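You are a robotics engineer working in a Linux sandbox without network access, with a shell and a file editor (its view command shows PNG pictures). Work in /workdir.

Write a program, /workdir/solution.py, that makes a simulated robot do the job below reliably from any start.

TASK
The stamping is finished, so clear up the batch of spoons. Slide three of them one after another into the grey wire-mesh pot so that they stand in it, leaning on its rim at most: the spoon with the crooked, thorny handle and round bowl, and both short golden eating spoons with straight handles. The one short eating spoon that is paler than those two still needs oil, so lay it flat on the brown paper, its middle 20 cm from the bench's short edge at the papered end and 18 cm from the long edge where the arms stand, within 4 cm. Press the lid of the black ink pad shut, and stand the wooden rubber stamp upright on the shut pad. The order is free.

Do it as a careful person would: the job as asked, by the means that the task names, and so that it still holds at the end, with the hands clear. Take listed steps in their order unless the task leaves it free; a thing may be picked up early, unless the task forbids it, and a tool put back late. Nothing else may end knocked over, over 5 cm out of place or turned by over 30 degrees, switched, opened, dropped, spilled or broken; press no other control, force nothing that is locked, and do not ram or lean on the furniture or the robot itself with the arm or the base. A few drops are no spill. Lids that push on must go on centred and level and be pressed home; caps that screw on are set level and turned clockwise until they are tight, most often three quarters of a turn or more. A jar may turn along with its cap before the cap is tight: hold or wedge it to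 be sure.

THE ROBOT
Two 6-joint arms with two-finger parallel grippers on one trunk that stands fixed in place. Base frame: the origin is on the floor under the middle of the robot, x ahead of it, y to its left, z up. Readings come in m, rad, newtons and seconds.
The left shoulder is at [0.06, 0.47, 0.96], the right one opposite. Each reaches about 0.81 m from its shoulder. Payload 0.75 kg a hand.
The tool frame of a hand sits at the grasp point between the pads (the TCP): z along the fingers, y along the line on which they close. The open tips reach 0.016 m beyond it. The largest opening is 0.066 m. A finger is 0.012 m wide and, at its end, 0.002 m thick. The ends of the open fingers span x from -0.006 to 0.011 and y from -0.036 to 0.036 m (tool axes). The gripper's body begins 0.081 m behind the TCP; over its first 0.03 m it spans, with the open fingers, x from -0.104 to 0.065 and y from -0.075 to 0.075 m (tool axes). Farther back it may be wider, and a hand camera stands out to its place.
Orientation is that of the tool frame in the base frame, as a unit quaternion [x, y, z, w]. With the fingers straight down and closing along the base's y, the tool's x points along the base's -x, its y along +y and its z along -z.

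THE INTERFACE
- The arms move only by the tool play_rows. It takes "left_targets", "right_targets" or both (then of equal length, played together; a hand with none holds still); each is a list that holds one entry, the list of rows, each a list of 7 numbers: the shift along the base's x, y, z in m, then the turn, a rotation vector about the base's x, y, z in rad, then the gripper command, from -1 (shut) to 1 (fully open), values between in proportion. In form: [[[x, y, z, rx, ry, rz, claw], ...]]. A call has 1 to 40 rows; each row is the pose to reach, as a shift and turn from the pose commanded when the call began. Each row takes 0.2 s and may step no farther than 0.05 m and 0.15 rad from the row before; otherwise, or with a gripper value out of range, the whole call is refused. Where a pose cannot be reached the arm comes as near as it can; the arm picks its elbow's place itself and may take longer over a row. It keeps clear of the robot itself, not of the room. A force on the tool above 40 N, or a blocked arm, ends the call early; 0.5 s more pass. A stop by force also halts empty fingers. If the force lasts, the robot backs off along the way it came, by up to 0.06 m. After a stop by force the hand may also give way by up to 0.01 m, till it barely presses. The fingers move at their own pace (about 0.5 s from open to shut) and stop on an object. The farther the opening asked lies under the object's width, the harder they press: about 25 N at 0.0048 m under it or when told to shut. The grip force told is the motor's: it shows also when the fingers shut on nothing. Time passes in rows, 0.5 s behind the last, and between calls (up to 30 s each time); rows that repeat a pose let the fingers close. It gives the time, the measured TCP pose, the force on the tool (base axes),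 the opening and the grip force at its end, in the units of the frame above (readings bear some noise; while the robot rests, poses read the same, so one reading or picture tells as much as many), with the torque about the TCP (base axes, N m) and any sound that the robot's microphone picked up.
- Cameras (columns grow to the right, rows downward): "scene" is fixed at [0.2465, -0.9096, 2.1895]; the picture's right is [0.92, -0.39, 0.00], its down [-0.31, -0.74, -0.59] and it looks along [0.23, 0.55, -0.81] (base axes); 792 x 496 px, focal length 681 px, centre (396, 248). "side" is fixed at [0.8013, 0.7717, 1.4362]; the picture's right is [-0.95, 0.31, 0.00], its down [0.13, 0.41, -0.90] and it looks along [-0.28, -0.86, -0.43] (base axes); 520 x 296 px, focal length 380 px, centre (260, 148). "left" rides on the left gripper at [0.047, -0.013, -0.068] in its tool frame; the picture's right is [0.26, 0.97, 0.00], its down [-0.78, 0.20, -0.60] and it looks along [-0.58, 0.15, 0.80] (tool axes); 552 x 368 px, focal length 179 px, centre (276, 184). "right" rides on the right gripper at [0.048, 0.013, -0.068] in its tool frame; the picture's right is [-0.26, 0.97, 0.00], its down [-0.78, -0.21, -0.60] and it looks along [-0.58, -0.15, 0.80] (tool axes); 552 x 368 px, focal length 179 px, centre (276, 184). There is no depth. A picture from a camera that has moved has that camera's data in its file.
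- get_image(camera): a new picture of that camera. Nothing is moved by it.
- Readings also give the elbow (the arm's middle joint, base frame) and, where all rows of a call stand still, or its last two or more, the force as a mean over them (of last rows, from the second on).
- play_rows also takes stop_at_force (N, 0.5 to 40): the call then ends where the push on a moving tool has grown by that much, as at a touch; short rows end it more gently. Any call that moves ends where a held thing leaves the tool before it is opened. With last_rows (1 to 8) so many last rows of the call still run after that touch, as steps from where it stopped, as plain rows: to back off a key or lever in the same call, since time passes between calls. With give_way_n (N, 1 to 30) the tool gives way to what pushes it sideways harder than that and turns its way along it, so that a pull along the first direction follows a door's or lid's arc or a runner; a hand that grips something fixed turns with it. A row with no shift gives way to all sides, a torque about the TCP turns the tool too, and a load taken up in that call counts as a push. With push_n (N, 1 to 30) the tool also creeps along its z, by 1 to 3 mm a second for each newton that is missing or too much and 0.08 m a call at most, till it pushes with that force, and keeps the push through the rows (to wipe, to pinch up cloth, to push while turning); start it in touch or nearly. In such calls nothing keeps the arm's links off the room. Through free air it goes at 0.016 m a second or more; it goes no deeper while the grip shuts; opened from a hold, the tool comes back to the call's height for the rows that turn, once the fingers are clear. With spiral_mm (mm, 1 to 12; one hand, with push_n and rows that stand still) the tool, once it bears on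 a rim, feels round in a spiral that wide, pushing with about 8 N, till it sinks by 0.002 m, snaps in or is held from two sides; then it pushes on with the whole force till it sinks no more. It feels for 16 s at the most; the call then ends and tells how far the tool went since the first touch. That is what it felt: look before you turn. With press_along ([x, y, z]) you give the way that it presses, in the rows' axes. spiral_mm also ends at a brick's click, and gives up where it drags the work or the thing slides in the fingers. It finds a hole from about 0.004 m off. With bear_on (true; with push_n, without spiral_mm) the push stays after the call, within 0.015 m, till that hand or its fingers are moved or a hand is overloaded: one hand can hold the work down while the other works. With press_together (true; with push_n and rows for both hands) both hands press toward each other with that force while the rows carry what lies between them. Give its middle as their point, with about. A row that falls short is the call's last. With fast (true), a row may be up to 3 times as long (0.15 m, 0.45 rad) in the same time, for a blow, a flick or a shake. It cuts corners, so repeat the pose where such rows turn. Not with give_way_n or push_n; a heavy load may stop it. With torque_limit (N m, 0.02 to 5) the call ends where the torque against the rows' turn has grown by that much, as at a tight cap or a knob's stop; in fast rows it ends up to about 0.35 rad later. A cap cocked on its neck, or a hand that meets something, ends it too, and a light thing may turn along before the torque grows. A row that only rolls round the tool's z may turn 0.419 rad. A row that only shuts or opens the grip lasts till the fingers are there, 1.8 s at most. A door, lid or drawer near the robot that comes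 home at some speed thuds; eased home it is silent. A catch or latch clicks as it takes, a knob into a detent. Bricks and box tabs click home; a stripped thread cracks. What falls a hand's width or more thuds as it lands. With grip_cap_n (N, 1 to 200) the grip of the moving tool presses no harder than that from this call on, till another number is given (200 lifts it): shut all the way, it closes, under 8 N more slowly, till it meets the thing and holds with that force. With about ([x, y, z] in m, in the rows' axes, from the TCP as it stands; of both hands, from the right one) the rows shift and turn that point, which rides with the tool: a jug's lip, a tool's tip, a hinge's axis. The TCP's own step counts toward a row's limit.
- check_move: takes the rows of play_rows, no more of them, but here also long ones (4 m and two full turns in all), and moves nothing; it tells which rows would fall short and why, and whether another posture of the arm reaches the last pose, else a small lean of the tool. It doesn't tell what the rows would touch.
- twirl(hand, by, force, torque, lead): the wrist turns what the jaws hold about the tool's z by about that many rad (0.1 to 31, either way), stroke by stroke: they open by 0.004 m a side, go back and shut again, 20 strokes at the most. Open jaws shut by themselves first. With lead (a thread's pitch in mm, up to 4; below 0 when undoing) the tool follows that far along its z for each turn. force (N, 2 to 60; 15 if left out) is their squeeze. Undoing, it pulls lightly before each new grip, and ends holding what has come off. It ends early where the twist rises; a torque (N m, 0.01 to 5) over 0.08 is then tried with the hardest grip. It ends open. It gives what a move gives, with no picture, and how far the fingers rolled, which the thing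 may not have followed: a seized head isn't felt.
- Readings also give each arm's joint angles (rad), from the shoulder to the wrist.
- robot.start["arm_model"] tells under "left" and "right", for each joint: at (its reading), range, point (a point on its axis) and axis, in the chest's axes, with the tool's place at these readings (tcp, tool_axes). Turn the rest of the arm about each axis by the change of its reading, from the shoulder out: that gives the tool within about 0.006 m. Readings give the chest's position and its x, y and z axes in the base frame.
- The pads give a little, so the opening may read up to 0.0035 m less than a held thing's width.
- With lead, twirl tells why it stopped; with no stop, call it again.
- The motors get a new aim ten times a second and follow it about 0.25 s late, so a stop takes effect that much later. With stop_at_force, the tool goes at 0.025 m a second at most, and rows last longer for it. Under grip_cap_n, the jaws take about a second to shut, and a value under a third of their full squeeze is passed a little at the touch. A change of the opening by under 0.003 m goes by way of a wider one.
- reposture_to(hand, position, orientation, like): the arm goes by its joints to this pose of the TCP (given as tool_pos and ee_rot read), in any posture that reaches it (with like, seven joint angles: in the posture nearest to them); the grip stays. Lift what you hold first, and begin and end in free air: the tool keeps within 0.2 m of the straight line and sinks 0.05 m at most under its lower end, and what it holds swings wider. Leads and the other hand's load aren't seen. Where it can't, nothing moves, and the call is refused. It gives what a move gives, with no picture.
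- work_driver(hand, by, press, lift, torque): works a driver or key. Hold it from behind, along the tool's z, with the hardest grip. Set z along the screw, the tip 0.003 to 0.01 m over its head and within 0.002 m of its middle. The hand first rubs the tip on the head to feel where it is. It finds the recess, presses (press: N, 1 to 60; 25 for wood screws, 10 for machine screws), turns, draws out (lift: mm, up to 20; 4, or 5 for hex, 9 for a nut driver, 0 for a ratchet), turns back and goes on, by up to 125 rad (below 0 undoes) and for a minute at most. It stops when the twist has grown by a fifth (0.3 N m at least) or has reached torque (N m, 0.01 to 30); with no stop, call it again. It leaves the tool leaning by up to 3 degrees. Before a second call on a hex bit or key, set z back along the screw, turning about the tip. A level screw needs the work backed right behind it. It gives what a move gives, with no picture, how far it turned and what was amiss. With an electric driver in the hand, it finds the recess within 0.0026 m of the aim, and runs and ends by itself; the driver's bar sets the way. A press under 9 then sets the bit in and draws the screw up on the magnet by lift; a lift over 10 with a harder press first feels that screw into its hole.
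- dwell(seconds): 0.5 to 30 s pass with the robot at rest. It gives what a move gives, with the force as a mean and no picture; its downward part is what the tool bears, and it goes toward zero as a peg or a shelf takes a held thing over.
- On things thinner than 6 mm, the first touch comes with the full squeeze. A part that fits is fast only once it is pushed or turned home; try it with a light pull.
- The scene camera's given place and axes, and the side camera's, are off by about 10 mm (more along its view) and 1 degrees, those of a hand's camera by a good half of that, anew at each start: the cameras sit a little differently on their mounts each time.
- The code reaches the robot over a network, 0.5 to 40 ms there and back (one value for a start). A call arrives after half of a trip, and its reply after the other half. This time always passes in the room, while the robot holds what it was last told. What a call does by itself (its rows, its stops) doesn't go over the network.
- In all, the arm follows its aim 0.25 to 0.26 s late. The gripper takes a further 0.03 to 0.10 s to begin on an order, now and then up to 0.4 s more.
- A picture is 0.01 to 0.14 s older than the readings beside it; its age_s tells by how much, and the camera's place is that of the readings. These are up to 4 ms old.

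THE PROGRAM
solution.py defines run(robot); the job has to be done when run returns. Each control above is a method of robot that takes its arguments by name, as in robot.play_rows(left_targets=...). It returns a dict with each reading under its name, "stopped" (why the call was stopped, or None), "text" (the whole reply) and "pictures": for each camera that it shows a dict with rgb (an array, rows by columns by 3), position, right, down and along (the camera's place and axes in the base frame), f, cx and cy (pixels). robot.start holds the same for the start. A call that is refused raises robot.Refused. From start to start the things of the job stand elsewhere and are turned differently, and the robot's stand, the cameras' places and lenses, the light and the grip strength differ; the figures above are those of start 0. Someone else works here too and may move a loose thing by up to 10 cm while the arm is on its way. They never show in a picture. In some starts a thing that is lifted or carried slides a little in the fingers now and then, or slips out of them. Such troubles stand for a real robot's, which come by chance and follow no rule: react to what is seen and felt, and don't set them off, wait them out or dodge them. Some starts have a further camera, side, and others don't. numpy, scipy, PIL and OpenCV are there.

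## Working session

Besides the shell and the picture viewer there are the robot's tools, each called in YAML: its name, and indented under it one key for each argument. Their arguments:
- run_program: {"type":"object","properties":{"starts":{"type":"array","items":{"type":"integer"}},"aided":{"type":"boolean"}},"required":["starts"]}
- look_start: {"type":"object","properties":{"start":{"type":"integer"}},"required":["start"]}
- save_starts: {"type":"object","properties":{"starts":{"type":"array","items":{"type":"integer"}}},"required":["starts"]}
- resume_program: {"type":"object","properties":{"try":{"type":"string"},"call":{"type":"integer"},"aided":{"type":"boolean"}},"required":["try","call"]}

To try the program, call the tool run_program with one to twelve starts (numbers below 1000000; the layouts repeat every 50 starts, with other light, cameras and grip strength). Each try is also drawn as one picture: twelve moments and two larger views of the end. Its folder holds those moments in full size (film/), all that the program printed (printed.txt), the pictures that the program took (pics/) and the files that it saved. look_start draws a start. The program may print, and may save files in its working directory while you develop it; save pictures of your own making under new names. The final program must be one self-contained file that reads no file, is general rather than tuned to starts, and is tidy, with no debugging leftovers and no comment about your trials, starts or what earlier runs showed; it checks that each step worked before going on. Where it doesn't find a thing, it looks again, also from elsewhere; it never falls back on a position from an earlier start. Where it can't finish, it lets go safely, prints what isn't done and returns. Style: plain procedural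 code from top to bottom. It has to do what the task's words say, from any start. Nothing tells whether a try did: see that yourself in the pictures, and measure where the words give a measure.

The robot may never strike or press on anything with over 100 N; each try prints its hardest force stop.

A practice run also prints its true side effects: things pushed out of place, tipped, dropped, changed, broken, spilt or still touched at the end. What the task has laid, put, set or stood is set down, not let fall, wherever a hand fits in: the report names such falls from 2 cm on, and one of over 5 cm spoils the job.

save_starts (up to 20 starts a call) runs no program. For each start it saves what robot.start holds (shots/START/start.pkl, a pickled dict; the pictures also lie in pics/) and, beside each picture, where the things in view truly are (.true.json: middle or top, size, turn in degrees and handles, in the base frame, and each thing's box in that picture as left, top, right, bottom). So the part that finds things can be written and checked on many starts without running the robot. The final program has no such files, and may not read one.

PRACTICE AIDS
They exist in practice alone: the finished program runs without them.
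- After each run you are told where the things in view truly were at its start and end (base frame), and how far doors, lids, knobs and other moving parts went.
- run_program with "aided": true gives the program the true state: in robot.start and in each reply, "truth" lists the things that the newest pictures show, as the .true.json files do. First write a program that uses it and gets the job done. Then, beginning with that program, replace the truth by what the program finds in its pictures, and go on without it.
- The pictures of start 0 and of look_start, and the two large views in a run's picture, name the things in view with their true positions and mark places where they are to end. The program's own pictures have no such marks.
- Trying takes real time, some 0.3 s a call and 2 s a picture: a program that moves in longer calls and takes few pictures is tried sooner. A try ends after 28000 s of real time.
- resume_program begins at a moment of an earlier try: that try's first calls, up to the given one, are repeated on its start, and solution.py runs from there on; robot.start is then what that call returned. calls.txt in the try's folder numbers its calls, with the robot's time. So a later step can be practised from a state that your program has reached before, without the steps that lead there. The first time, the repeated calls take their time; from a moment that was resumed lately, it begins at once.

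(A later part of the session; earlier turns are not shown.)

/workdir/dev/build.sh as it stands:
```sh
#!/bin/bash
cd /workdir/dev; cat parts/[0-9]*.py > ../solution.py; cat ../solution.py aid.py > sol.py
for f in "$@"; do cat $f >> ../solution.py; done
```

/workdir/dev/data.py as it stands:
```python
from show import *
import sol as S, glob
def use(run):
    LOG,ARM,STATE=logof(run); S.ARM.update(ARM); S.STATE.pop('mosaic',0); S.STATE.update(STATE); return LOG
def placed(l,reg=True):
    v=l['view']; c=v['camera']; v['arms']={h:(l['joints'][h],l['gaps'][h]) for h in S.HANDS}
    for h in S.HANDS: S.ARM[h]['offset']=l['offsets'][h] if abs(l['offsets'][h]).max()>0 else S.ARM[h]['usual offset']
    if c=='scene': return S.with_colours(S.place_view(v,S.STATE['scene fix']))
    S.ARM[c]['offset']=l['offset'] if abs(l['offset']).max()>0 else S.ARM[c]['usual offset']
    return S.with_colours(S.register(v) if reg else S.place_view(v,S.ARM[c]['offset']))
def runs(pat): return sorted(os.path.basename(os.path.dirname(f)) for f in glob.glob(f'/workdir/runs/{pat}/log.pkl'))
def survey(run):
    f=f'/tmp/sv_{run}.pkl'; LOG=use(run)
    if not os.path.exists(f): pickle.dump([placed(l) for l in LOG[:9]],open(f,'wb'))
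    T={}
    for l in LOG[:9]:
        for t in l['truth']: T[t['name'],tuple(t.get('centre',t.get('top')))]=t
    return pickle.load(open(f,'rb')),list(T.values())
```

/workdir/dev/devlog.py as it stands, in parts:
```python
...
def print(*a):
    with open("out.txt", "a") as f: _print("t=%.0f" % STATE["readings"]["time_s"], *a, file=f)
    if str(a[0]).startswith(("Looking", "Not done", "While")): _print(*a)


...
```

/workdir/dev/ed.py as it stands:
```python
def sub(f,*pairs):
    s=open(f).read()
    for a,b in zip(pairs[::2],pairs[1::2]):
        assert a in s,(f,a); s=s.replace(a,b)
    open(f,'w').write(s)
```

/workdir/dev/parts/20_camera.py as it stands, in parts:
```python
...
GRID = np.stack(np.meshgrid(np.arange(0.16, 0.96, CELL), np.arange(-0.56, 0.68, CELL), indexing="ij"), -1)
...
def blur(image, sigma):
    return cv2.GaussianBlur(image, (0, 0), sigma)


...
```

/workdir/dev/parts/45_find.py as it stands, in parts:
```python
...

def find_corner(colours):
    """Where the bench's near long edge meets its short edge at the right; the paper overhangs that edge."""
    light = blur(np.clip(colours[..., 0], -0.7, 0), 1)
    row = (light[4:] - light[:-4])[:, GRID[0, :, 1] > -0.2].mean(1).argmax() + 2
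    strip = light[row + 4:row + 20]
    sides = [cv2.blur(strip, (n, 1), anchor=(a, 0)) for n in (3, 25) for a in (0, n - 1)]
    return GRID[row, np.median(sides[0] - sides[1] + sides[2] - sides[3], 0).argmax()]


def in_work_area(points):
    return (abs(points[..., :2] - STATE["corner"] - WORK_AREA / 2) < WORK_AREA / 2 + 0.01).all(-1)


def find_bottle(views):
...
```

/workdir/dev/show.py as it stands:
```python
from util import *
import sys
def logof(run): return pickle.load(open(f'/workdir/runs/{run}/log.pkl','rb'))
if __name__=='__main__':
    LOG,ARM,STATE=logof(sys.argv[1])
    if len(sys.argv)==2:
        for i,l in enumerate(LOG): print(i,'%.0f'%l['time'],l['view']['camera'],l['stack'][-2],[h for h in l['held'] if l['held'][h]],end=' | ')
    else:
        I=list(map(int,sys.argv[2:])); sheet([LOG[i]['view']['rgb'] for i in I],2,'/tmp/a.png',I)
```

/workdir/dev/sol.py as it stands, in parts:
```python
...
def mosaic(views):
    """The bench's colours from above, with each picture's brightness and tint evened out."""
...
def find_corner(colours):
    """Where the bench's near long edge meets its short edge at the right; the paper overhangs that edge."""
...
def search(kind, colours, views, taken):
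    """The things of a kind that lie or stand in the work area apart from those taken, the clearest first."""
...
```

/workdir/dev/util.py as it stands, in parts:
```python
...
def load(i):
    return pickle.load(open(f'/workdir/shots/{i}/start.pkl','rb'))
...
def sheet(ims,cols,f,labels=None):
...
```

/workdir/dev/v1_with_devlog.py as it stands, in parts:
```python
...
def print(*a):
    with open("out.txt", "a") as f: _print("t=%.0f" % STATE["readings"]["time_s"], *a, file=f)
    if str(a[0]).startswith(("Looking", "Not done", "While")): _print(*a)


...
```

View /tmp/a.png

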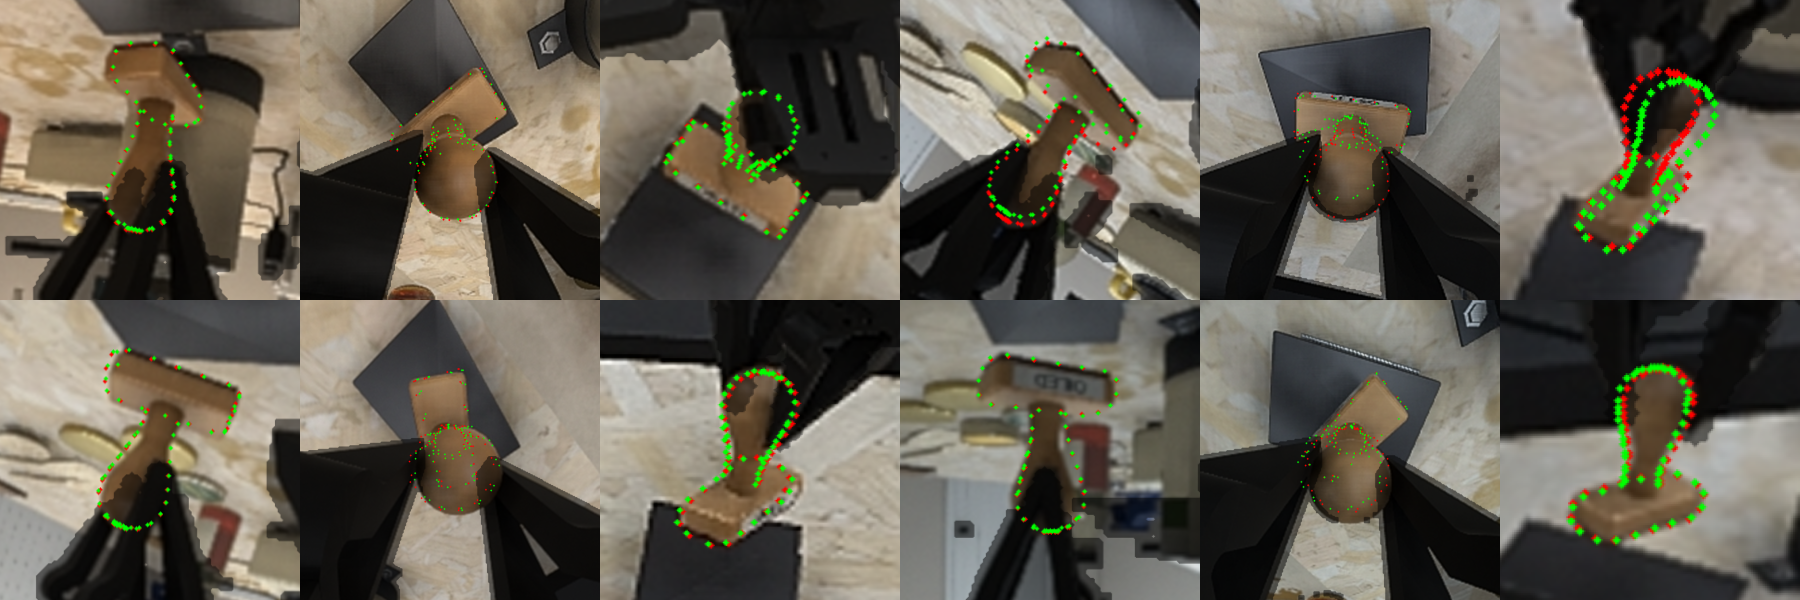

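```bash
sleep 570; cat /tmp/o1 /tmp/o2
```

```text
18 paL15 goL~18 [0.52, 0.44, 0.18, -0.16, -0.03]>[-0.09, -0.0, -0.09]23 goL15 otR18 thR16 paR31 stL42 
48 paL15 otR12 goL~27 [-0.78, 0.27, -0.18, 0.15, 0.02]>[0.0, 0.0, 0.46]27 goL18 thR~16 [0.36, 0.64, -0.19, 0.15, -0.0]>[-0.09, -0.05, 0.48]17 thR13 paR21 stL49 
1 paL15 goL10 otR18 thR15 paR31 stL49 
3 paL15 goL11 otR17 thR18 paR31 stL49 
5 paL15 otR15 goL11 thR17 paR21 stL46 
7 paL15 goL~24 [-0.73, -0.4, -0.1, -0.05, 0.0]>[-0.05, 0.04, 0.92]21 goL16 otR14 thR11 paR17 stL36 
9 paL15 otR17 goL14 thL17 paR30 stL49 
11 paL14 goL~26 [0.37, -0.34, -0.09, -0.04, -0.0]>[-0.12, 0.02, 0.5]24 goL16 otR15 thR16 paR31 stL48 
40 paL12 goL~22 [0.57, -0.38, -0.06, -0.11, -0.04]>[-0.09, -0.01, 1.02]24 goL15 otR15 thR17 paR31 stL49 
46 paL13 otR15 goL16 thR~21 [0.76, 0.49, -0.16, 0.11, -0.0]>[-0.14, -0.07, 0.97]22 thR15 paR18 stL49 
49 paL12 otR16 goL17 thR12 paR15 stL49 
28 paL15 goL~26 [0.47, -0.15, -0.03, -0.03, -0.02]>[-0.13, 0.04, -1.56]31 goL16 otR17 thR16 paR31 stL36 
0 paL15 goL10 otR17 thR7 paR31 stL42 
2 paL10 goR13 otR18 thR15 paR31 stL35 
4 paL14 goL14 otR14 thR15 paR22 stL49 
6 paL17 goL7 otR16 thR12 paR22 stL41 
8 paL13 goL17 otR18 thR10 paR31 stL49 
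```

```bash
pkill -f t_order.py; cd /workdir/dev; cat > rep.py <<'EOF'
"""short report of runs: rep.py PATTERN [v]"""
from data import *
import sys,re
for run in runs(sys.argv[1]):
    L=[re.sub(r' +',' ',l.strip()) for l in open(f'/workdir/runs/{run}/out.txt')]
    out=[]
    for l in L:
        l=re.sub(r'np.float64\((.*?)\)',r'\1',l)[2:]
        m=re.search(r'(fit|held) (\w+) (\d\.\d\d|-\d\.\d\d)\[(\S+) (\S+) (-?\d+)',l)
        if len(sys.argv)>2: out.append(l)
        elif m:
            sc=float(m[3]); lo={'pad':.25,'pot':.24,'stam':.38}.get(m[2],.5); e=np.array(m.groups()[3:],float)
            mv=re.search(r'moved (\d+) mm (\d+) deg',l)
            if sc<lo or abs(e).max()>11 or (mv and (int(mv[1])>8 or int(mv[2])>22)): out.append(l)
        elif 'PLAN' in l:
            r=int(re.search(r'room (-?\d+)',l)[1])
            if r<6 or 'aside' in l: out.append(l)
        elif 'FOUND' in l:
            for k,sc,rest in re.findall(r'(\w+) (-?\d\.\d\d)(\[.*?\]\w*|\?\w*)',l):
                e=np.array(re.findall(r'-?\d+',rest)[:3] or [0],float)
                if float(sc)<{'pad':.3,'pot':.25,'stam':.5}.get(k,.36 if ' t' in rest else .5) or abs(e).max()>(25 if ' t' in rest else 11) or 'UNS' in rest: out.append('%s F %s %s%s'%(l.split()[0],k,sc,rest))
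        elif 'inpot' in l or 'many po' in l: pass
        else: out.append(l[:150])
    print(run,' | '.join(out))
EOF
python3 rep.py '014*'
```

```text
014_start1 446 many pad [(0.42, [0.44, 0.26]), (0.23, [0.44, 0.28])] | 446 many stamp [(0.64, [0.44, 0.27]), (0.35, [0.7, 0.47])]
014_start12 276 Looking again: the right arm was stopped: stopped in row 9 (right hand): the held thing left the tool; the commanded pose is now the measured one | 318 many stamp [(0.59, [0.32, 0.16]), (0.35, [0.65, 0.08])] | 527 held stam 0.51[3 12 -1 t1/17] [0.51 0.51] moved 2 mm 1 deg gap 27 | 584 F pale 0.43[-1 3 0]
014_start4 212 Looking again: the right arm cannot reach its goal | 262 many stamp [(0.61, [0.36, 0.21]), (0.4, [0.67, 0.5]), (0.37, [0.68, 0.46])] | 262 F gold 0.81[66 -175 -72 t0/55] | 262 F thor 0.48[-4 2 0] | 472 fit thor 0.60[0 -13 3 t107/72] | 601 many stamp [(0.64, [0.52, 0.16]), (0.39, [0.67, 0.5]), (0.37, [0.69, 0.46])]
014_start8 338 Looking again: the right arm was stopped: stopped in row 12 (right hand): the held thing left the tool; the commanded pose is now the measured one
```

run_program:
  starts: [18,48,40,46,28,7]
  aided: true

```text
start 18: the program ran to its end; ended at 547 s after 261 calls; force stops 0; side effects: none; picture: runs/015_start18/film.png
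truly, at the start (base frame, m): round thorn spoon middle [0.581, -0.22, 0.889], turned 162.0 degrees; brush pot top [0.471, -0.065, 0.884], turned 63.0 degrees; finished eating spoon middle [0.521, 0.038, 0.886], turned 180.0 degrees; finished eating spoon middle [0.49, -0.31, 0.886], turned 0.0 degrees; sanded eating spoon middle [0.49, -0.37, 0.886], turned 0.0 degrees; papered oiling area top [0.73, -0.17, 0.88], turned 90.0 degrees; ink pad lid middle [0.432, 0.152, 0.924], turned to 100.5 degrees (shut 0.0, open 180.0); rubber stamp middle [0.386, 0.23, 0.919], turned 136.0 degrees; ink pad middle [0.481, 0.146, 0.887], turned 83.0 degrees; brush pot middle [0.471, -0.065, 0.929], turned 63.0 degrees; oil pump middle [0.475, 0.35, 1.074], slid to -0.0 (shut 0.0, open 0.013)
truly, at the end (base frame, m): round thorn spoon middle [0.478, -0.098, 0.972], turned -28.0 degrees; brush pot top [0.459, -0.067, 0.884], turned 62.0 degrees; finished eating spoon middle [0.474, -0.069, 0.958], turned -19.0 degrees; finished eating spoon middle [0.473, -0.047, 0.965], turned 0.0 degrees; sanded eating spoon middle [0.478, -0.207, 0.886], turned -127.0 degrees; papered oiling area top [0.73, -0.17, 0.88], turned 90.0 degrees; ink pad lid middle [0.483, 0.145, 0.895], turned to -0.0 degrees (shut 0.0, open 180.0); rubber stamp middle [0.487, 0.144, 0.936], turned 56.0 degrees; ink pad middle [0.483, 0.145, 0.887], turned 83.0 degrees; oil pump middle [0.475, 0.35, 1.074], slid to -0.0 (shut 0.0, open 0.013); warming plate cord middle [0.401, 0.562, 0.894]; oil warming pan middle [0.605, 0.575, 1.02], turned 90.0 degrees
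truly, parts that move: ink pad lid turns from 0 (shut) to 180 (open) degrees: 100.5 at the start, -0 to 100.5 on the way, -0 at the end; oil pump slides from 0 (shut) to 13 (open) mm: -0 at the start, -0 to -0 on the way, -0 at the end
Looking again: the other golden spoon is not in the left hand

start 48: the program ran to its end; ended at 1083 s after 402 calls; force stops 0; side effects: linseed bottle tipped; linseed bottle was pushed out of place; picture: runs/015_start48/film.png
truly, at the start (base frame, m): round thorn spoon middle [0.631, -0.07, 0.889], turned 162.0 degrees; brush pot top [0.421, -0.006, 0.884], turned -135.0 degrees; finished eating spoon middle [0.563, 0.126, 0.886], turned 60.0 degrees; finished eating spoon middle [0.54, -0.159, 0.886], turned 0.0 degrees; sanded eating spoon middle [0.54, -0.219, 0.886], turned 0.0 degrees; papered oiling area top [0.78, -0.02, 0.88], turned 90.0 degrees; ink pad lid middle [0.393, 0.294, 0.924], turned to 100.5 degrees (shut 0.0, open 180.0); rubber stamp middle [0.398, 0.192, 0.919], turned 174.0 degrees; ink pad middle [0.427, 0.33, 0.887], turned 137.0 degrees; brush pot middle [0.421, -0.006, 0.929], turned -135.0 degrees; oil pump middle [0.524, 0.5, 1.074], slid to -0.0 (shut 0.0, open 0.013)
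truly, at the end (base frame, m): round thorn spoon middle [0.631, -0.07, 0.889], turned 162.0 degrees; brush pot top [0.421, -0.006, 0.884], turned -135.0 degrees; finished eating spoon middle [0.563, 0.126, 0.886], turned 60.0 degrees; finished eating spoon middle [0.54, -0.159, 0.886], turned 0.0 degrees; sanded eating spoon middle [0.54, -0.219, 0.886], turned 0.0 degrees; papered oiling area top [0.78, -0.02, 0.88], turned 90.0 degrees; ink pad lid middle [0.427, 0.33, 0.895], turned to -0.0 degrees (shut 0.0, open 180.0); rubber stamp middle [0.398, 0.192, 0.919], turned 174.0 degrees; ink pad middle [0.428, 0.33, 0.887], turned 137.0 degrees; oil pump middle [0.524, 0.5, 1.074], slid to -0.0 (shut 0.0, open 0.013)
truly, parts that move: ink pad lid turns from 0 (shut) to 180 (open) degrees: 100.5 at the start, -0 to 100.5 on the way, -0 at the end; oil pump slides from 0 (shut) to 13 (open) mm: -0 at the start, -0 to -0 on the way, -0 at the end
Looking again: the stamp is not seen where it should be
Looking again: what is left to do is out of sight or out of reach
Looking again: what is left to do is out of sight or out of reach
Looking again: what is left to do is out of sight or out of reach
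Looking again: what is left to do is out of sight or out of reach
Looking again: what is left to do is out of sight or out of reach
Looking again: what is left to do is out of sight or out of reach
Looking again: what is left to do is out of sight or out of reach
Looking again: what is left to do is out of sight or out of reach
Looking again: what is left to do is out of sight or out of reach
Looking again: what is left to do is out of sight or out of reach
Looking again: what is left to do is out of sight or out of reach
Looking again: what is left to do is out of sight or out of reach
Looking again: what is left to do is out of sight or out of reach
Looking again: what is left to do is out of sight or out of reach
Looking again: what is left to do is out of sight or out of reach
Not done, or not seen to be done: one golden spoon stands in the pot
Not done, or not seen to be done: the other golden spoon stands in the pot
Not done, or not seen to be done: the thorny spoon stands in the pot
Not done, or not seen to be done: the pale spoon lies at its place on the paper
Not done, or not seen to be done: the stamp stands on the shut pad

start 40: the program ran to its end; ended at 758 s after 330 calls; force stops 1, the hardest at 40 N; side effects: none; picture: runs/015_start40/film.png
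truly, at the start (base frame, m): round thorn spoon middle [0.484, -0.079, 0.889], turned 1.0 degrees; brush pot top [0.481, 0.026, 0.884], turned 172.0 degrees; finished eating spoon middle [0.49, 0.11, 0.886], turned 0.0 degrees; finished eating spoon middle [0.508, -0.176, 0.886], turned -161.0 degrees; sanded eating spoon middle [0.49, -0.27, 0.886], turned 0.0 degrees; papered oiling area top [0.73, -0.07, 0.88], turned 90.0 degrees; ink pad lid middle [0.467, 0.312, 0.924], turned to 100.5 degrees (shut 0.0, open 180.0); rubber stamp middle [0.33, 0.285, 0.919], turned -79.0 degrees; ink pad middle [0.496, 0.272, 0.887], turned 36.0 degrees; brush pot middle [0.481, 0.026, 0.929], turned 172.0 degrees; oil pump middle [0.475, 0.45, 1.074], slid to -0.0 (shut 0.0, open 0.013); oil jar middle [0.687, 0.125, 0.912], turned 52.0 degrees
truly, at the end (base frame, m): round thorn spoon middle [0.49, 0.008, 0.982], turned -7.0 degrees; brush pot top [0.481, 0.026, 0.884], turned 172.0 degrees; finished eating spoon middle [0.496, 0.031, 0.958], turned 1.0 degrees; finished eating spoon middle [0.496, 0.009, 0.965], turned 14.0 degrees; sanded eating spoon middle [0.475, -0.113, 0.886], turned -163.0 degrees; papered oiling area top [0.73, -0.07, 0.88], turned 90.0 degrees; ink pad lid middle [0.499, 0.27, 0.895], turned to -0.0 degrees (shut 0.0, open 180.0); rubber stamp middle [0.498, 0.269, 0.936], turned -58.0 degrees; ink pad middle [0.499, 0.27, 0.887], turned 36.0 degrees; oil pump middle [0.475, 0.45, 1.074], slid to -0.0 (shut 0.0, open 0.013); warming plate plug middle [0.365, 0.71, 0.975], turned 90.0 degrees; warming plate cord middle [0.401, 0.662, 0.894]
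truly, parts that move: ink pad lid turns from 0 (shut) to 180 (open) degrees: 100.5 at the start, -0 to 100.5 on the way, -0 at the end; oil pump slides from 0 (shut) to 13 (open) mm: -0 at the start, -0 to -0 on the way, -0 at the end
Looking again: the golden spoon is not in the right hand
Looking again: the right arm was stopped: stopped in row 2 (right hand): the held thing left the tool; the commanded pose is now the measured one
Looking again: the right arm was stopped: stopped in row 9 (right hand): the held thing left the tool; the commanded pose is now the measured one
Looking again: the right arm was stopped: stopped in row 3 (right hand): the force on the tool passed its limit at 40 N (the readings are from after the stop); the commanded pose is now the measured one
Looking again: what is left to do is out of sight or out of reach

start 46: the program ran to its end; ended at 1790 s after 749 calls; force stops 1, the hardest at 40 N; side effects: none; picture: runs/015_start46/film.png
truly, at the start (base frame, m): round thorn spoon middle [0.631, -0.12, 0.889], turned 162.0 degrees; brush pot top [0.454, -0.077, 0.884], turned -164.0 degrees; finished eating spoon middle [0.508, 0.087, 0.886], turned 103.0 degrees; finished eating spoon middle [0.54, -0.209, 0.886], turned 0.0 degrees; sanded eating spoon middle [0.574, -0.275, 0.886], turned -172.0 degrees; papered oiling area top [0.78, -0.07, 0.88], turned 90.0 degrees; ink pad lid middle [0.561, 0.222, 0.924], turned to 100.5 degrees (shut 0.0, open 180.0); rubber stamp middle [0.401, 0.188, 0.919], turned 22.0 degrees; ink pad middle [0.572, 0.27, 0.887], turned 167.0 degrees; oil pump middle [0.524, 0.45, 1.074], slid to -0.0 (shut 0.0, open 0.013); brush pot middle [0.454, -0.077, 0.929],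 turned -164.0 degrees; oil jar middle [0.737, 0.125, 0.912], turned 52.0 degrees; oil jar lid middle [0.725, 0.385, 0.885], turned 90.0 degrees
truly, at the end (base frame, m): round thorn spoon middle [0.463, -0.098, 0.982], turned -7.0 degrees; brush pot top [0.453, -0.085, 0.884], turned -163.0 degrees; finished eating spoon middle [0.468, -0.102, 0.964], turned -44.0 degrees; finished eating spoon middle [0.468, -0.081, 0.958], turned -5.0 degrees; sanded eating spoon middle [0.547, -0.251, 0.886], turned -172.0 degrees; papered oiling area top [0.78, -0.07, 0.88], turned 90.0 degrees; ink pad lid middle [0.573, 0.27, 0.895], turned to -0.0 degrees (shut 0.0, open 180.0); rubber stamp middle [0.574, 0.273, 0.936], turned -168.0 degrees; ink pad middle [0.573, 0.27, 0.887], turned 167.0 degrees; oil pump middle [0.524, 0.45, 1.074], slid to -0.0 (shut 0.0, open 0.013); warming plate plug middle [0.415, 0.71, 0.975], turned 90.0 degrees; brush pot middle [0.453, -0.085, 0.929], turned -163.0 degrees; warming plate cord middle [0.45, 0.662, 0.894]
truly, parts that move: ink pad lid turns from 0 (shut) to 180 (open) degrees: 100.5 at the start, -0 to 100.5 on the way, -0 at the end; oil pump slides from 0 (shut) to 13 (open) mm: -0 at the start, -0 to -0 on the way, -0 at the end
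Looking again: no free way was found for the right arm
Looking again: no free way was found for the right arm
Looking again: no free way was found for the right arm
Looking again: no free way was found for the right arm
Looking again: no free way was found for the right arm
Looking again: no free way was found for the right arm
Looking again: no way was found to set the stamp down
Looking again: no way was found to set the stamp down
Looking again: no way was found to set the stamp down
Looking again: no way was found to set the stamp down
Looking again: the right arm was stopped: stopped in row 3 (right hand): the force on the tool passed its limit at 40 N (the readings are from after the stop); the commanded pose is now the measured one
Looking again: no free way was found for the right arm
Looking again: no free way was found for the right arm
Looking again: no free way was found for the right arm
Looking again: no free way was found for the right arm
Looking again: no free way was found for the right arm
Not done, or not seen to be done: the pale spoon lies at its place on the paper

start 28: the program ran to its end; ended at 621 s after 289 calls; force stops 0; side effects: none; picture: runs/015_start28/film.png
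truly, at the start (base frame, m): round thorn spoon middle [0.581, -0.07, 0.889], turned 162.0 degrees; brush pot top [0.422, 0.074, 0.884], turned -178.0 degrees; finished eating spoon middle [0.463, 0.181, 0.886], turned -179.0 degrees; finished eating spoon middle [0.49, -0.159, 0.886], turned 0.0 degrees; sanded eating spoon middle [0.49, -0.219, 0.886], turned 0.0 degrees; papered oiling area top [0.73, -0.02, 0.88], turned 90.0 degrees; ink pad lid middle [0.481, 0.368, 0.924], turned to 100.5 degrees (shut 0.0, open 180.0); rubber stamp middle [0.428, 0.243, 0.919], turned 156.0 degrees; ink pad middle [0.53, 0.37, 0.887], turned 93.0 degrees; brush pot middle [0.422, 0.074, 0.929], turned -178.0 degrees; oil pump middle [0.474, 0.5, 1.074], slid to -0.0 (shut 0.0, open 0.013)
truly, at the end (base frame, m): round thorn spoon middle [0.435, 0.092, 0.977], turned 22.0 degrees; brush pot top [0.422, 0.074, 0.884], turned -178.0 degrees; finished eating spoon middle [0.437, 0.072, 0.958], turned -25.0 degrees; finished eating spoon middle [0.428, 0.053, 0.964], turned -9.0 degrees; sanded eating spoon middle [0.475, -0.063, 0.886], turned -136.0 degrees; papered oiling area top [0.73, -0.02, 0.88], turned 90.0 degrees; ink pad lid middle [0.553, 0.301, 0.895], turned to -0.0 degrees (shut 0.0, open 180.0); rubber stamp middle [0.556, 0.3, 0.936], turned 165.0 degrees; ink pad middle [0.553, 0.301, 0.887], turned 79.0 degrees; oil pump middle [0.474, 0.5, 1.074], slid to -0.0 (shut 0.0, open 0.013); brush pot middle [0.422, 0.074, 0.929], turned -178.0 degrees; warming plate plug middle [0.365, 0.76, 0.975], turned 90.0 degrees
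truly, parts that move: ink pad lid turns from 0 (shut) to 180 (open) degrees: 100.5 at the start, -0 to 101.3 on the way, -0 at the end; oil pump slides from 0 (shut) to 13 (open) mm: -0 at the start, -0 to -0 on the way, -0 at the end
Looking again: the pad is not seen where it should be
Looking again: the right arm was stopped: stopped in row 4 (right hand): the held thing left the tool; the commanded pose is now the measured one

start 7: the program ran to its end; ended at 1325 s after 538 calls; force stops 0; side effects: none; picture: runs/015_start7/film.png
truly, at the start (base frame, m): round thorn spoon middle [0.631, -0.12, 0.889], turned 162.0 degrees; brush pot top [0.442, -0.045, 0.884], turned -141.0 degrees; finished eating spoon middle [0.554, 0.072, 0.886], turned 6.0 degrees; finished eating spoon middle [0.54, -0.21, 0.886], turned 0.0 degrees; sanded eating spoon middle [0.54, -0.27, 0.886], turned 0.0 degrees; papered oiling area top [0.78, -0.07, 0.88], turned 90.0 degrees; ink pad lid middle [0.449, 0.187, 0.924], turned to 100.5 degrees (shut 0.0, open 180.0); rubber stamp middle [0.38, 0.088, 0.919], turned -143.0 degrees; ink pad middle [0.462, 0.235, 0.887], turned 164.0 degrees; brush pot middle [0.442, -0.045, 0.929], turned -141.0 degrees; oil pump middle [0.525, 0.45, 1.074], slid to -0.0 (shut 0.0, open 0.013)
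truly, at the end (base frame, m): round thorn spoon middle [0.631, 0.055, 0.891], turned 122.0 degrees; brush pot top [0.442, -0.045, 0.884], turned -141.0 degrees; finished eating spoon middle [0.457, -0.047, 0.958], turned -9.0 degrees; finished eating spoon middle [0.462, -0.028, 0.969], turned 10.0 degrees; sanded eating spoon middle [0.527, -0.124, 0.886], turned 72.0 degrees; papered oiling area top [0.78, -0.07, 0.88], turned 90.0 degrees; ink pad lid middle [0.466, 0.232, 0.895], turned to -0.0 degrees (shut 0.0, open 180.0); rubber stamp middle [0.465, 0.232, 0.936], turned -103.0 degrees; ink pad middle [0.466, 0.233, 0.887], turned 164.0 degrees; oil pump middle [0.525, 0.45, 1.074], slid to -0.0 (shut 0.0, open 0.013); warming plate cord middle [0.451, 0.662, 0.894]
truly, parts that move: ink pad lid turns from 0 (shut) to 180 (open) degrees: 100.5 at the start, -0 to 100.5 on the way, -0 at the end; oil pump slides from 0 (shut) to 13 (open) mm: -0 at the start, -0 to -0 on the way, -0 at the end
Looking again: the right arm was stopped: stopped in row 9 (right hand): the held thing left the tool; the commanded pose is now the measured one
Looking again: the right arm was stopped: stopped in row 12 (right hand): the held thing left the tool; the commanded pose is now the measured one
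Looking again: the pale spoon is not in the right hand
Looking again: the right arm was stopped: stopped in row 2 (right hand): the held thing left the tool; the commanded pose is now the measured one
Looking again: what is left to do is out of sight or out of reach
Looking again: what is left to do is out of sight or out of reach
Looking again: what is left to do is out of sight or out of reach
Looking again: what is left to do is out of sight or out of reach
Looking again: what is left to do is out of sight or out of reach
Looking again: what is left to do is out of sight or out of reach
Looking again: what is left to do is out of sight or out of reach
Looking again: what is left to do is out of sight or out of reach
Looking again: what is left to do is out of sight or out of reach
Looking again: what is left to do is out of sight or out of reach
Looking again: what is left to do is out of sight or out of reach
Looking again: what is left to do is out of sight or out of reach
Not done, or not seen to be done: the thorny spoon stands in the pot
```

```bash
cd /workdir/dev; sed -i 's/    if str(a\[0\]).startswith(("Looking", "Not done", "While")): _print(\*a)/    if str(a[0]).startswith(("Not done", "While")): _print(*a)/' devlog.py; head -12 ../runs/015_start48/out.txt | cut -c1-260; python3 chk.py 015_start48 2>&1 | tail -12; python3 show.py 015_start48 0 1 4 5 7 8
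```

```text
t=44   many stamp [(np.float64(0.67), [0.75, 0.62]), (np.float64(0.46), [0.78, 0.66])]
t=44 FOUND pad 0.51[3 -4 0] pot 0.21[-7 337 0] stam 0.67[349 426 0] lid 1.7500000000000002
t=44 PLAN pad left  room 11 [ 0.04  1.76  0.53 -3.14]
t=77   fit pad 0.31[2 -5 0]
t=90   fit pad 0.44[3 0 0]
t=90 PLAN stamp left  room 1 [-0.08  0.81  0.28]
t=100   fit stam 0.19[370 424 0]
t=100 Looking again: the stamp is not seen where it should be
t=142   many pad [(np.float64(0.49), [0.43, 0.33]), (np.float64(0.31), [0.43, 0.33])]
t=142   many pot [(np.float64(0.24), [0.42, 0.34]), (np.float64(0.22), [0.73, 0.53])]
t=142 FOUND pad 0.49[3 -3 0] pot 0.24[-4 344 0] stam 0.67[349 426 0]UNSEEN lid 0.0
t=142 Looking again: what is left to do is out of sight or out of reach
right [-0.01 -0.15  0.33 -1.25  0.07  0.45] [ 0.06 -0.12  0.26 -1.27 -0.01  0.46] [ 0.0417  0.0146 -0.0717]
left [-0.28 -0.12 -0.33  1.97 -0.96  0.41] [-0.27 -0.07 -0.33  1.98 -0.89  0.34] [ 0.0475 -0.0171 -0.0687]
Traceback (most recent call last):
  File "/workdir/dev/chk.py", line 11, in <module>
    if h=='scene' or l['tag'][:4] in('over','afte','lift'): continue
                     ~^^^^^^^
KeyError: 'tag'
```

View /tmp/a.png

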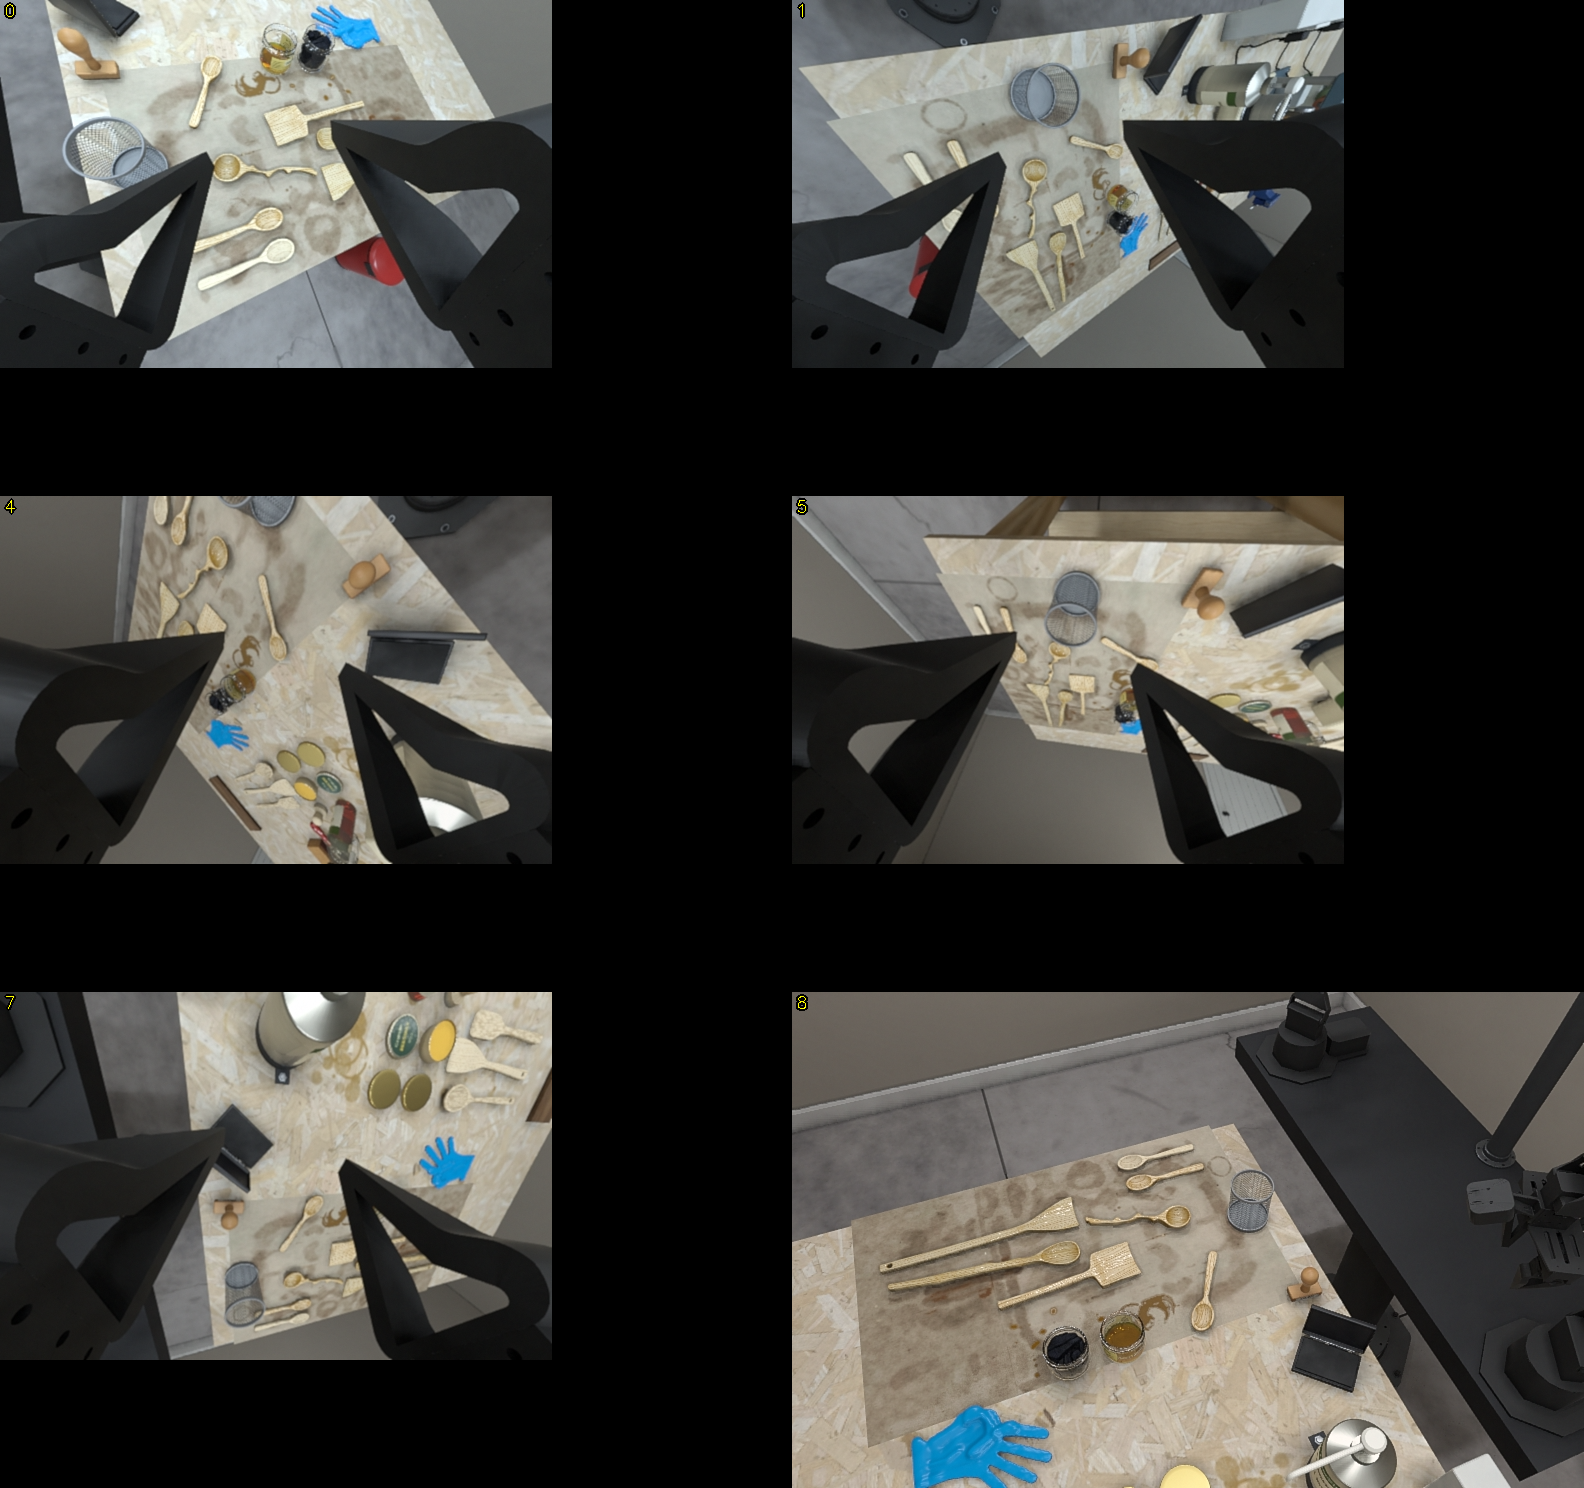

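```bash
cd /workdir/dev; sed -i "s/ or l\['tag'\]\[:4\] in('over','afte','lift')//" chk.py; cat > /tmp/e.py <<'EOF'
from data import *
import os
ims=[]
for run in runs('01[345]*'):
    f=f'/tmp/mo_{run}.pkl'
    if not os.path.exists(f):
        V,T=survey(run); pickle.dump((S.mosaic(V),np.array([t for t in T if t['name'].startswith('paper')][0]['top'][:2])+(-.44,-.24)),open(f,'wb'))
    M,c=pickle.load(open(f,'rb'))
    print(run,((S.find_corner(M)-c)*1000).round(),end='; ')
    i=int((c[0]-.16)/.002)
    rgb=np.clip(np.exp(M@np.linalg.inv(S.COLOURS))*170,0,255).astype(np.uint8)
    ims.append(rgb[i-25:i+55][::-1,::-1])
sheet(ims,2,'/tmp/a.png')
EOF
python3 - < /tmp/e.py
```

```text
013_start1 [6. 8.]; 013_start10 [-4.  2.]; 013_start11 [ 2. -2.]; 013_start4 [-4.  0.]; 013_start5 [2. 6.]; 013_start7 [-2.  0.]; 014_start1 [8. 8.]; 014_start12 [ -2. 928.]; 014_start4 [-4.  2.]; 014_start8 [-2.  2.]; 015_start18 [14.  2.]; 015_start28 [ 2. -2.]; 015_start40 [10.  4.]; 015_start46 [0. 2.]; 015_start48 [  4. 604.]; 015_start7 [0. 2.]; 
```

View /tmp/a.png

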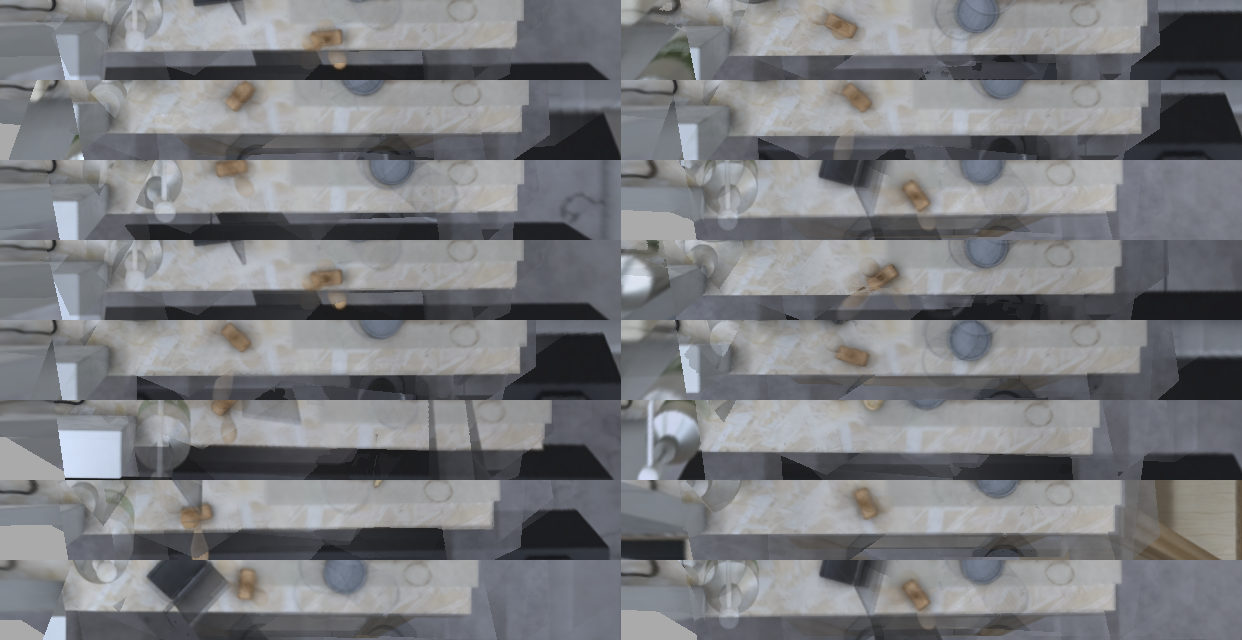

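```bash
cd /workdir/dev; cat > /tmp/e.py <<'EOF'
from ed import sub
s=open('parts/45_find.py').read()
a=s.index('def find_corner'); b=s.index('def in_work_area')
sub('parts/45_find.py',s[a:b],'''def find_corner(colours):
    """Where the bench's near long edge meets its short edge at the right; the paper overhangs that edge."""
    wood = blur(np.clip(colours[..., 0], -0.5, -0.1) + 2 * np.clip(colours[..., 1], -0.15, -0.03), 1)

    def rises(values, spans):
        padded = np.pad(values, max(spans), "edge")
        return sum(np.convolve(padded, np.repeat([1, 0, -1], [n, 1, n]) / n, "same") for n in spans)[max(spans):-max(spans)]

    row = rises(np.median(wood[:, abs(GRID[0, :, 1]) < 0.2], 1), (2, 10, 40)).argmax()
    return GRID[row, rises(np.median(wood[row + 4:row + 20], 0), (2, 10, 40, 200)).argmax()]


''')
EOF
python3 - < /tmp/e.py; ./build.sh devlog.py; cat > /tmp/e.py <<'EOF'
from data import *
for run in runs('01[345]*'):
    M,c=pickle.load(open(f'/tmp/mo_{run}.pkl','rb'))
    print(run[4:],((S.find_corner(M)-c)*1000).round(),end='; ')
EOF
python3 - < /tmp/e.py; echo; python3 rep.py '015_start[12]8'; python3 rep.py '015_start40'; python3 rep.py '015_start46' | cut -c1-3000; python3 rep.py '015_start7' | cut -c1-2200
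```

```text
start1 [8. 6.]; start10 [-2.  2.]; start11 [ 2. -4.]; start4 [-4.  0.]; start5 [2. 6.]; start7 [0. 0.]; start1 [8. 8.]; start12 [-2.  4.]; start4 [-4.  0.]; start8 [0. 4.]; start18 [12.  2.]; start28 [ 0. -4.]; start40 [10.  4.]; start46 [   2. -238.]; start48 [ 2. -2.]; start7 [2. 2.]; 
015_start18 94 PLAN other golden spoon left room -3 [-0.48 0.66 0.1 ] | 94 PLAN other golden spoon left aside room 17 [ 0.78 0.45 0.18 -0.26 -0.03] | 120 Looking again: the other golden spoon is not in the left hand | 163 many pad [(0.45, [0.49, 0.14]), (0.26, [0.5, 0.14])] | 163 PLAN other golden spoon left room -1000 [-0.43 0.75 0.1 ] | 163 PLAN other golden spoon left aside room 14 [-0.3 0.54 0.08 -0.31 0.02] | 353 fit gold 0.47[7 1 -1 t71/64] | 399 held thor 0.61[8 -8 -1 t72/74] [0.59 0.61] moved 10 mm 9 deg gap 8 | 423 fit thor 0.51[4 -1 17 t97/79] | 547 many pad [(0.37, [0.49, 0.14]), (0.21, [0.49, 0.14])] | 547 F pale 0.47[6 -3 0]
015_start28 89 fit pad 0.08[-9 37 0] | 89 Looking again: the pad is not seen where it should be | 128 many pad [(0.48, [0.55, 0.3]), (0.23, [0.56, 0.3])] | 128 PLAN other golden spoon left room 3 [-0.22 0.72 0.03] | 128 PLAN other golden spoon left aside room 26 [ 0.22 -0.15 -0.03 -0.04 -0.02] | 345 Looking again: the right arm was stopped: stopped in row 4 (right hand): the held thing left the tool; the commanded pose is now the measured one | 621 many pad [(0.41, [0.55, 0.3]), (0.28, [0.56, 0.29])]
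015_start40 44 many pad [(0.54, [0.5, 0.28]), (0.32, [0.5, 0.28])] | 93 PLAN other golden spoon left room -8 [-0.2 -0.02 -0.1 ] | 93 PLAN other golden spoon left aside room 22 [ 0.41 -0.39 -0.06 -0.11 -0.04] | 238 Looking again: the golden spoon is not in the right hand | 239 Looking again: the right arm was stopped: stopped in row 2 (right hand): the held thing left the tool; the commanded pose is now the measured one | 287 many stamp [(0.75, [0.33, 0.29]), (0.53, [0.7, 0.52]), (0.52, [0.71, 0.58]), (0.5, [0.66, 0.53]), (0.47, [0.68, 0.56])] | 398 Looking again: the right arm was stopped: stopped in row 9 (right hand): the held thing left the tool; the commanded pose is now the measured one | 442 many pad [(0.47, [0.5, 0.27]), (0.23, [0.5, 0.27])] | 442 many stamp [(0.65, [0.33, 0.29]), (0.56, [0.68, 0.56]), (0.49, [0.69, 0.52]), (0.47, [0.65, 0.53])] | 531 fit thor 0.58[3 19 4 t106/67] | 613 Looking again: the right arm was stopped: stopped in row 3 (right hand): the force on the tool passed its limit at 40 N (the readings are from aft | 657 F gold 0.31[15 -5 23 t108/66]UNSEEN | 657 F othe 0.41[11 8 18 t62/56]UNSEEN | 657 Looking again: what is left to do is out of sight or out of reach | 726 F gold 0.38[6 8 28 t92/66]
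015_start46 218 PLAN thorn spoon right room -24 [ 0.63 0.54 -0.3 ] | 218 PLAN thorn spoon right aside room 21 [ 0.25 0.5 -0.19 0.13 -0. ] | 369 Looking again: no free way was found for the right arm | 418 F othe 0.31[-0 0 4 t58/65] | 418 F pale 0.76[52 42 -246 t0/21] | 418 Looking again: no free way was found for the right arm | 488 F othe 0.32[1 1 5 t99/65] | 488 F pale 0.76[57 19 -253 t0/20] | 544 Looking again: no free way was found for the right arm | 593 many stamp [(0.62, [0.4, 0.19]), (0.47, [0.73, 0.56]), (0.47, [0.72, 0.53])] | 593 F othe 0.32[1 1 5 t99/65]UNSEEN | 593 F pale 0.76[45 -4 -256 t0/11] | 593 Looking again: no free way was found for the right arm | 661 F othe 0.32[1 1 5 t99/65]UNSEEN | 661 F pale 0.76[19 50 -248 t0/8] | 716 Looking again: no free way was found for the right arm | 764 many pad [(0.39, [0.57, 0.27]), (0.21, [0.57, 0.29])] | 764 F othe 0.32[1 1 5 t99/65]UNSEEN | 764 F pale 0.75[35 1 -256 t0/4] | 764 Looking again: no free way was found for the right arm | 833 many pad [(0.43, [0.57, 0.27]), (0.27, [0.57, 0.28])] | 833 F othe 0.33[2 0 -3 t79/65] | 833 F pale 0.75[52 -14 -253 t0/13] | 912 Looking again: no way was found to set the stamp down | 959 F stam 0.50[-67 -64 -209 t0/25] | 959 Looking again: no way was found to set the stamp down | 1029 many pad [(0.35, [0.57, 0.27]), (0.28, [0.58, 0.28])] | 1029 many thorn spoon [(0.51, [0.79, 0.55]), (0.46, [0.77, 0.53])] | 1029 F stam 0.50[-67 -66 -208 t0/26] | 1029 F othe 0.56[-2 2 -3 t62/65]UNSEEN | 1125 Looking again: no way was found to set the stamp down | 1170 many pad [(0.44, [0.57, 0.27]), (0.31, [0.58, 0.28])] | 1170 F pot 0.23[-0 4 0] | 1170 F stam 0.43[-17 7 -209 t0/28] | 1170 F othe 0.56[-2 2 -3 t62/65]UNSEEN | 1170 Looking again: no way was found to set the stamp down | 1237 many pad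 [(0.37, [0.57, 0.27]), (0.27, [0.31, -0.0]), (0.22, [0.31, -0.08])] | 1237 F stam 0.43[-40 -28 -206 t0/26] | 1237 F othe 0.56[-2 2 -3 t62/65]UNSEEN | 1323 Looking again: the right arm was stopped: stopped in row 3 (right hand): the force on the tool passed its limit at 40 N (the readings are from af | 1375 many pad [(0.42, [0.57, 0.27]), (0.26, [0.58, 0.28])] | 1418 Looking again: no free way was found for the right arm | 1465 F othe 0.44[-9 8 -1 t66/65]UNSEEN | 1465 F pale 0.75[26 56 -259 t0/17] | 1465 Looking again: no free way was found for the right arm | 1534 many pad [(0.37, [0.57, 0.27]), (0.22, [0.48, 0.44])] | 1534 F othe 0.34[5 1 0 t118/65] | 1534 F pale 0.75[46 -9 -258 t0/12] | 1591 Looking again: no free way was found for the right arm | 1640 F pale 0.78[50 -19 -257 t0/13] | 1640 Looking again: no free way was found for the right arm | 1706 many pad [(0.35, [0.57, 0.27]), (0.21, [0.49, 0.45])] | 1706 F othe 0.32[1 1 3 t81/65] | 1706 F pale 0.78[36 29 -254 t0/24] | 1763 Looking again: no free way was found for the right arm | 1790 Not done, or not seen to be done: the pale spoon lies at its place on the paper
015_start7 90 PLAN other golden spoon left room -5 [-1. -0.5 -0.09] | 90 PLAN other golden spoon left aside room 24 [-1. -0.39 -0.09 -0.05 0. ] | 284 Looking again: the right arm was stopped: stopped in row 9 (right hand): the held thing left the tool; the commanded pose is now the measured one | 326 many pad [(0.47, [0.46, 0.23]), (0.24, [0.46, 0.25])] | 326 F thor 0.69[4 -170 -2 t0/179]UNSEEN | 370 Looking again: the right arm was stopped: stopped in row 12 (right hand): the held thing left the tool; the commanded pose is now the measured one | 413 many pad [(0.47, [0.46, 0.24]), (0.27, [0.46, 0.24])] | 413 F thor 0.44[131 472 -2 t0/179] | 413 PLAN thorn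 spoon right room -1000 [-0.48 -0.13 0.19] | 413 PLAN thorn spoon left aside room -30 [ 0.19 -0.85 -0.23 0.7 -0.01] | 452 Looking again: the pale spoon is not in the right hand | 453 Looking again: the right arm was stopped: stopped in row 2 (right hand): the held thing left the tool; the commanded pose is now the measured one | 493 many pad [(0.48, [0.46, 0.23]), (0.22, [0.47, 0.25])] | 493 F thor 0.45[132 472 -2 t0/179] | 493 PLAN thorn spoon right room -1000 [0.89 0.14 0.29] | 493 PLAN thorn spoon left aside room -31 [ 0.48 -0.87 -0.18 0.7 -0.01] | 553 PLAN thorn spoon right room -1000 [0.89 0.14 0.29] | 553 PLAN thorn spoon left aside room -31 [ 0.48 -0.87 -0.18 0.7 -0.01] | 604 PLAN thorn spoon right room -1000 [0.89 0.14 0.29] | 604 PLAN thorn spoon left aside room -31 [ 0.48 -0.87 -0.18 0.7 -0.01] | 604 Looking again: what is left to do is out of sight or out of reach | 650 many pad [(0.44, [0.46, 0.23]), (0.23, [0.47, 0.25])] | 650 F thor 0.45[132 472 -2 t0/179]UNSEEN | 650 Looking again: what is left to do is out of sight or out of reach | 718 many pad [(0.45, [0.46, 0.23]), (0.23, [0.47, 0.25])] | 718 F thor 0.45[132 472 -2 t0/179]UNSEEN | 718 Looking again: what is left to do is out of sight or out of reach | 788 many pad [(0.43, [0.46, 0.23]), (0.24, [0.46, 0.24])] | 788 F thor 0.47[156 497 -2 t0/179] | 788 PLAN thorn spoon right room -1000 [0.25 0.62 0.17] | 788 PLAN thorn spoon left aside room -62 [-0.13 -0.8 0.38 0.7 -0.01] | 788 Looking again: what is left to do is out of sight or out of reach |
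```

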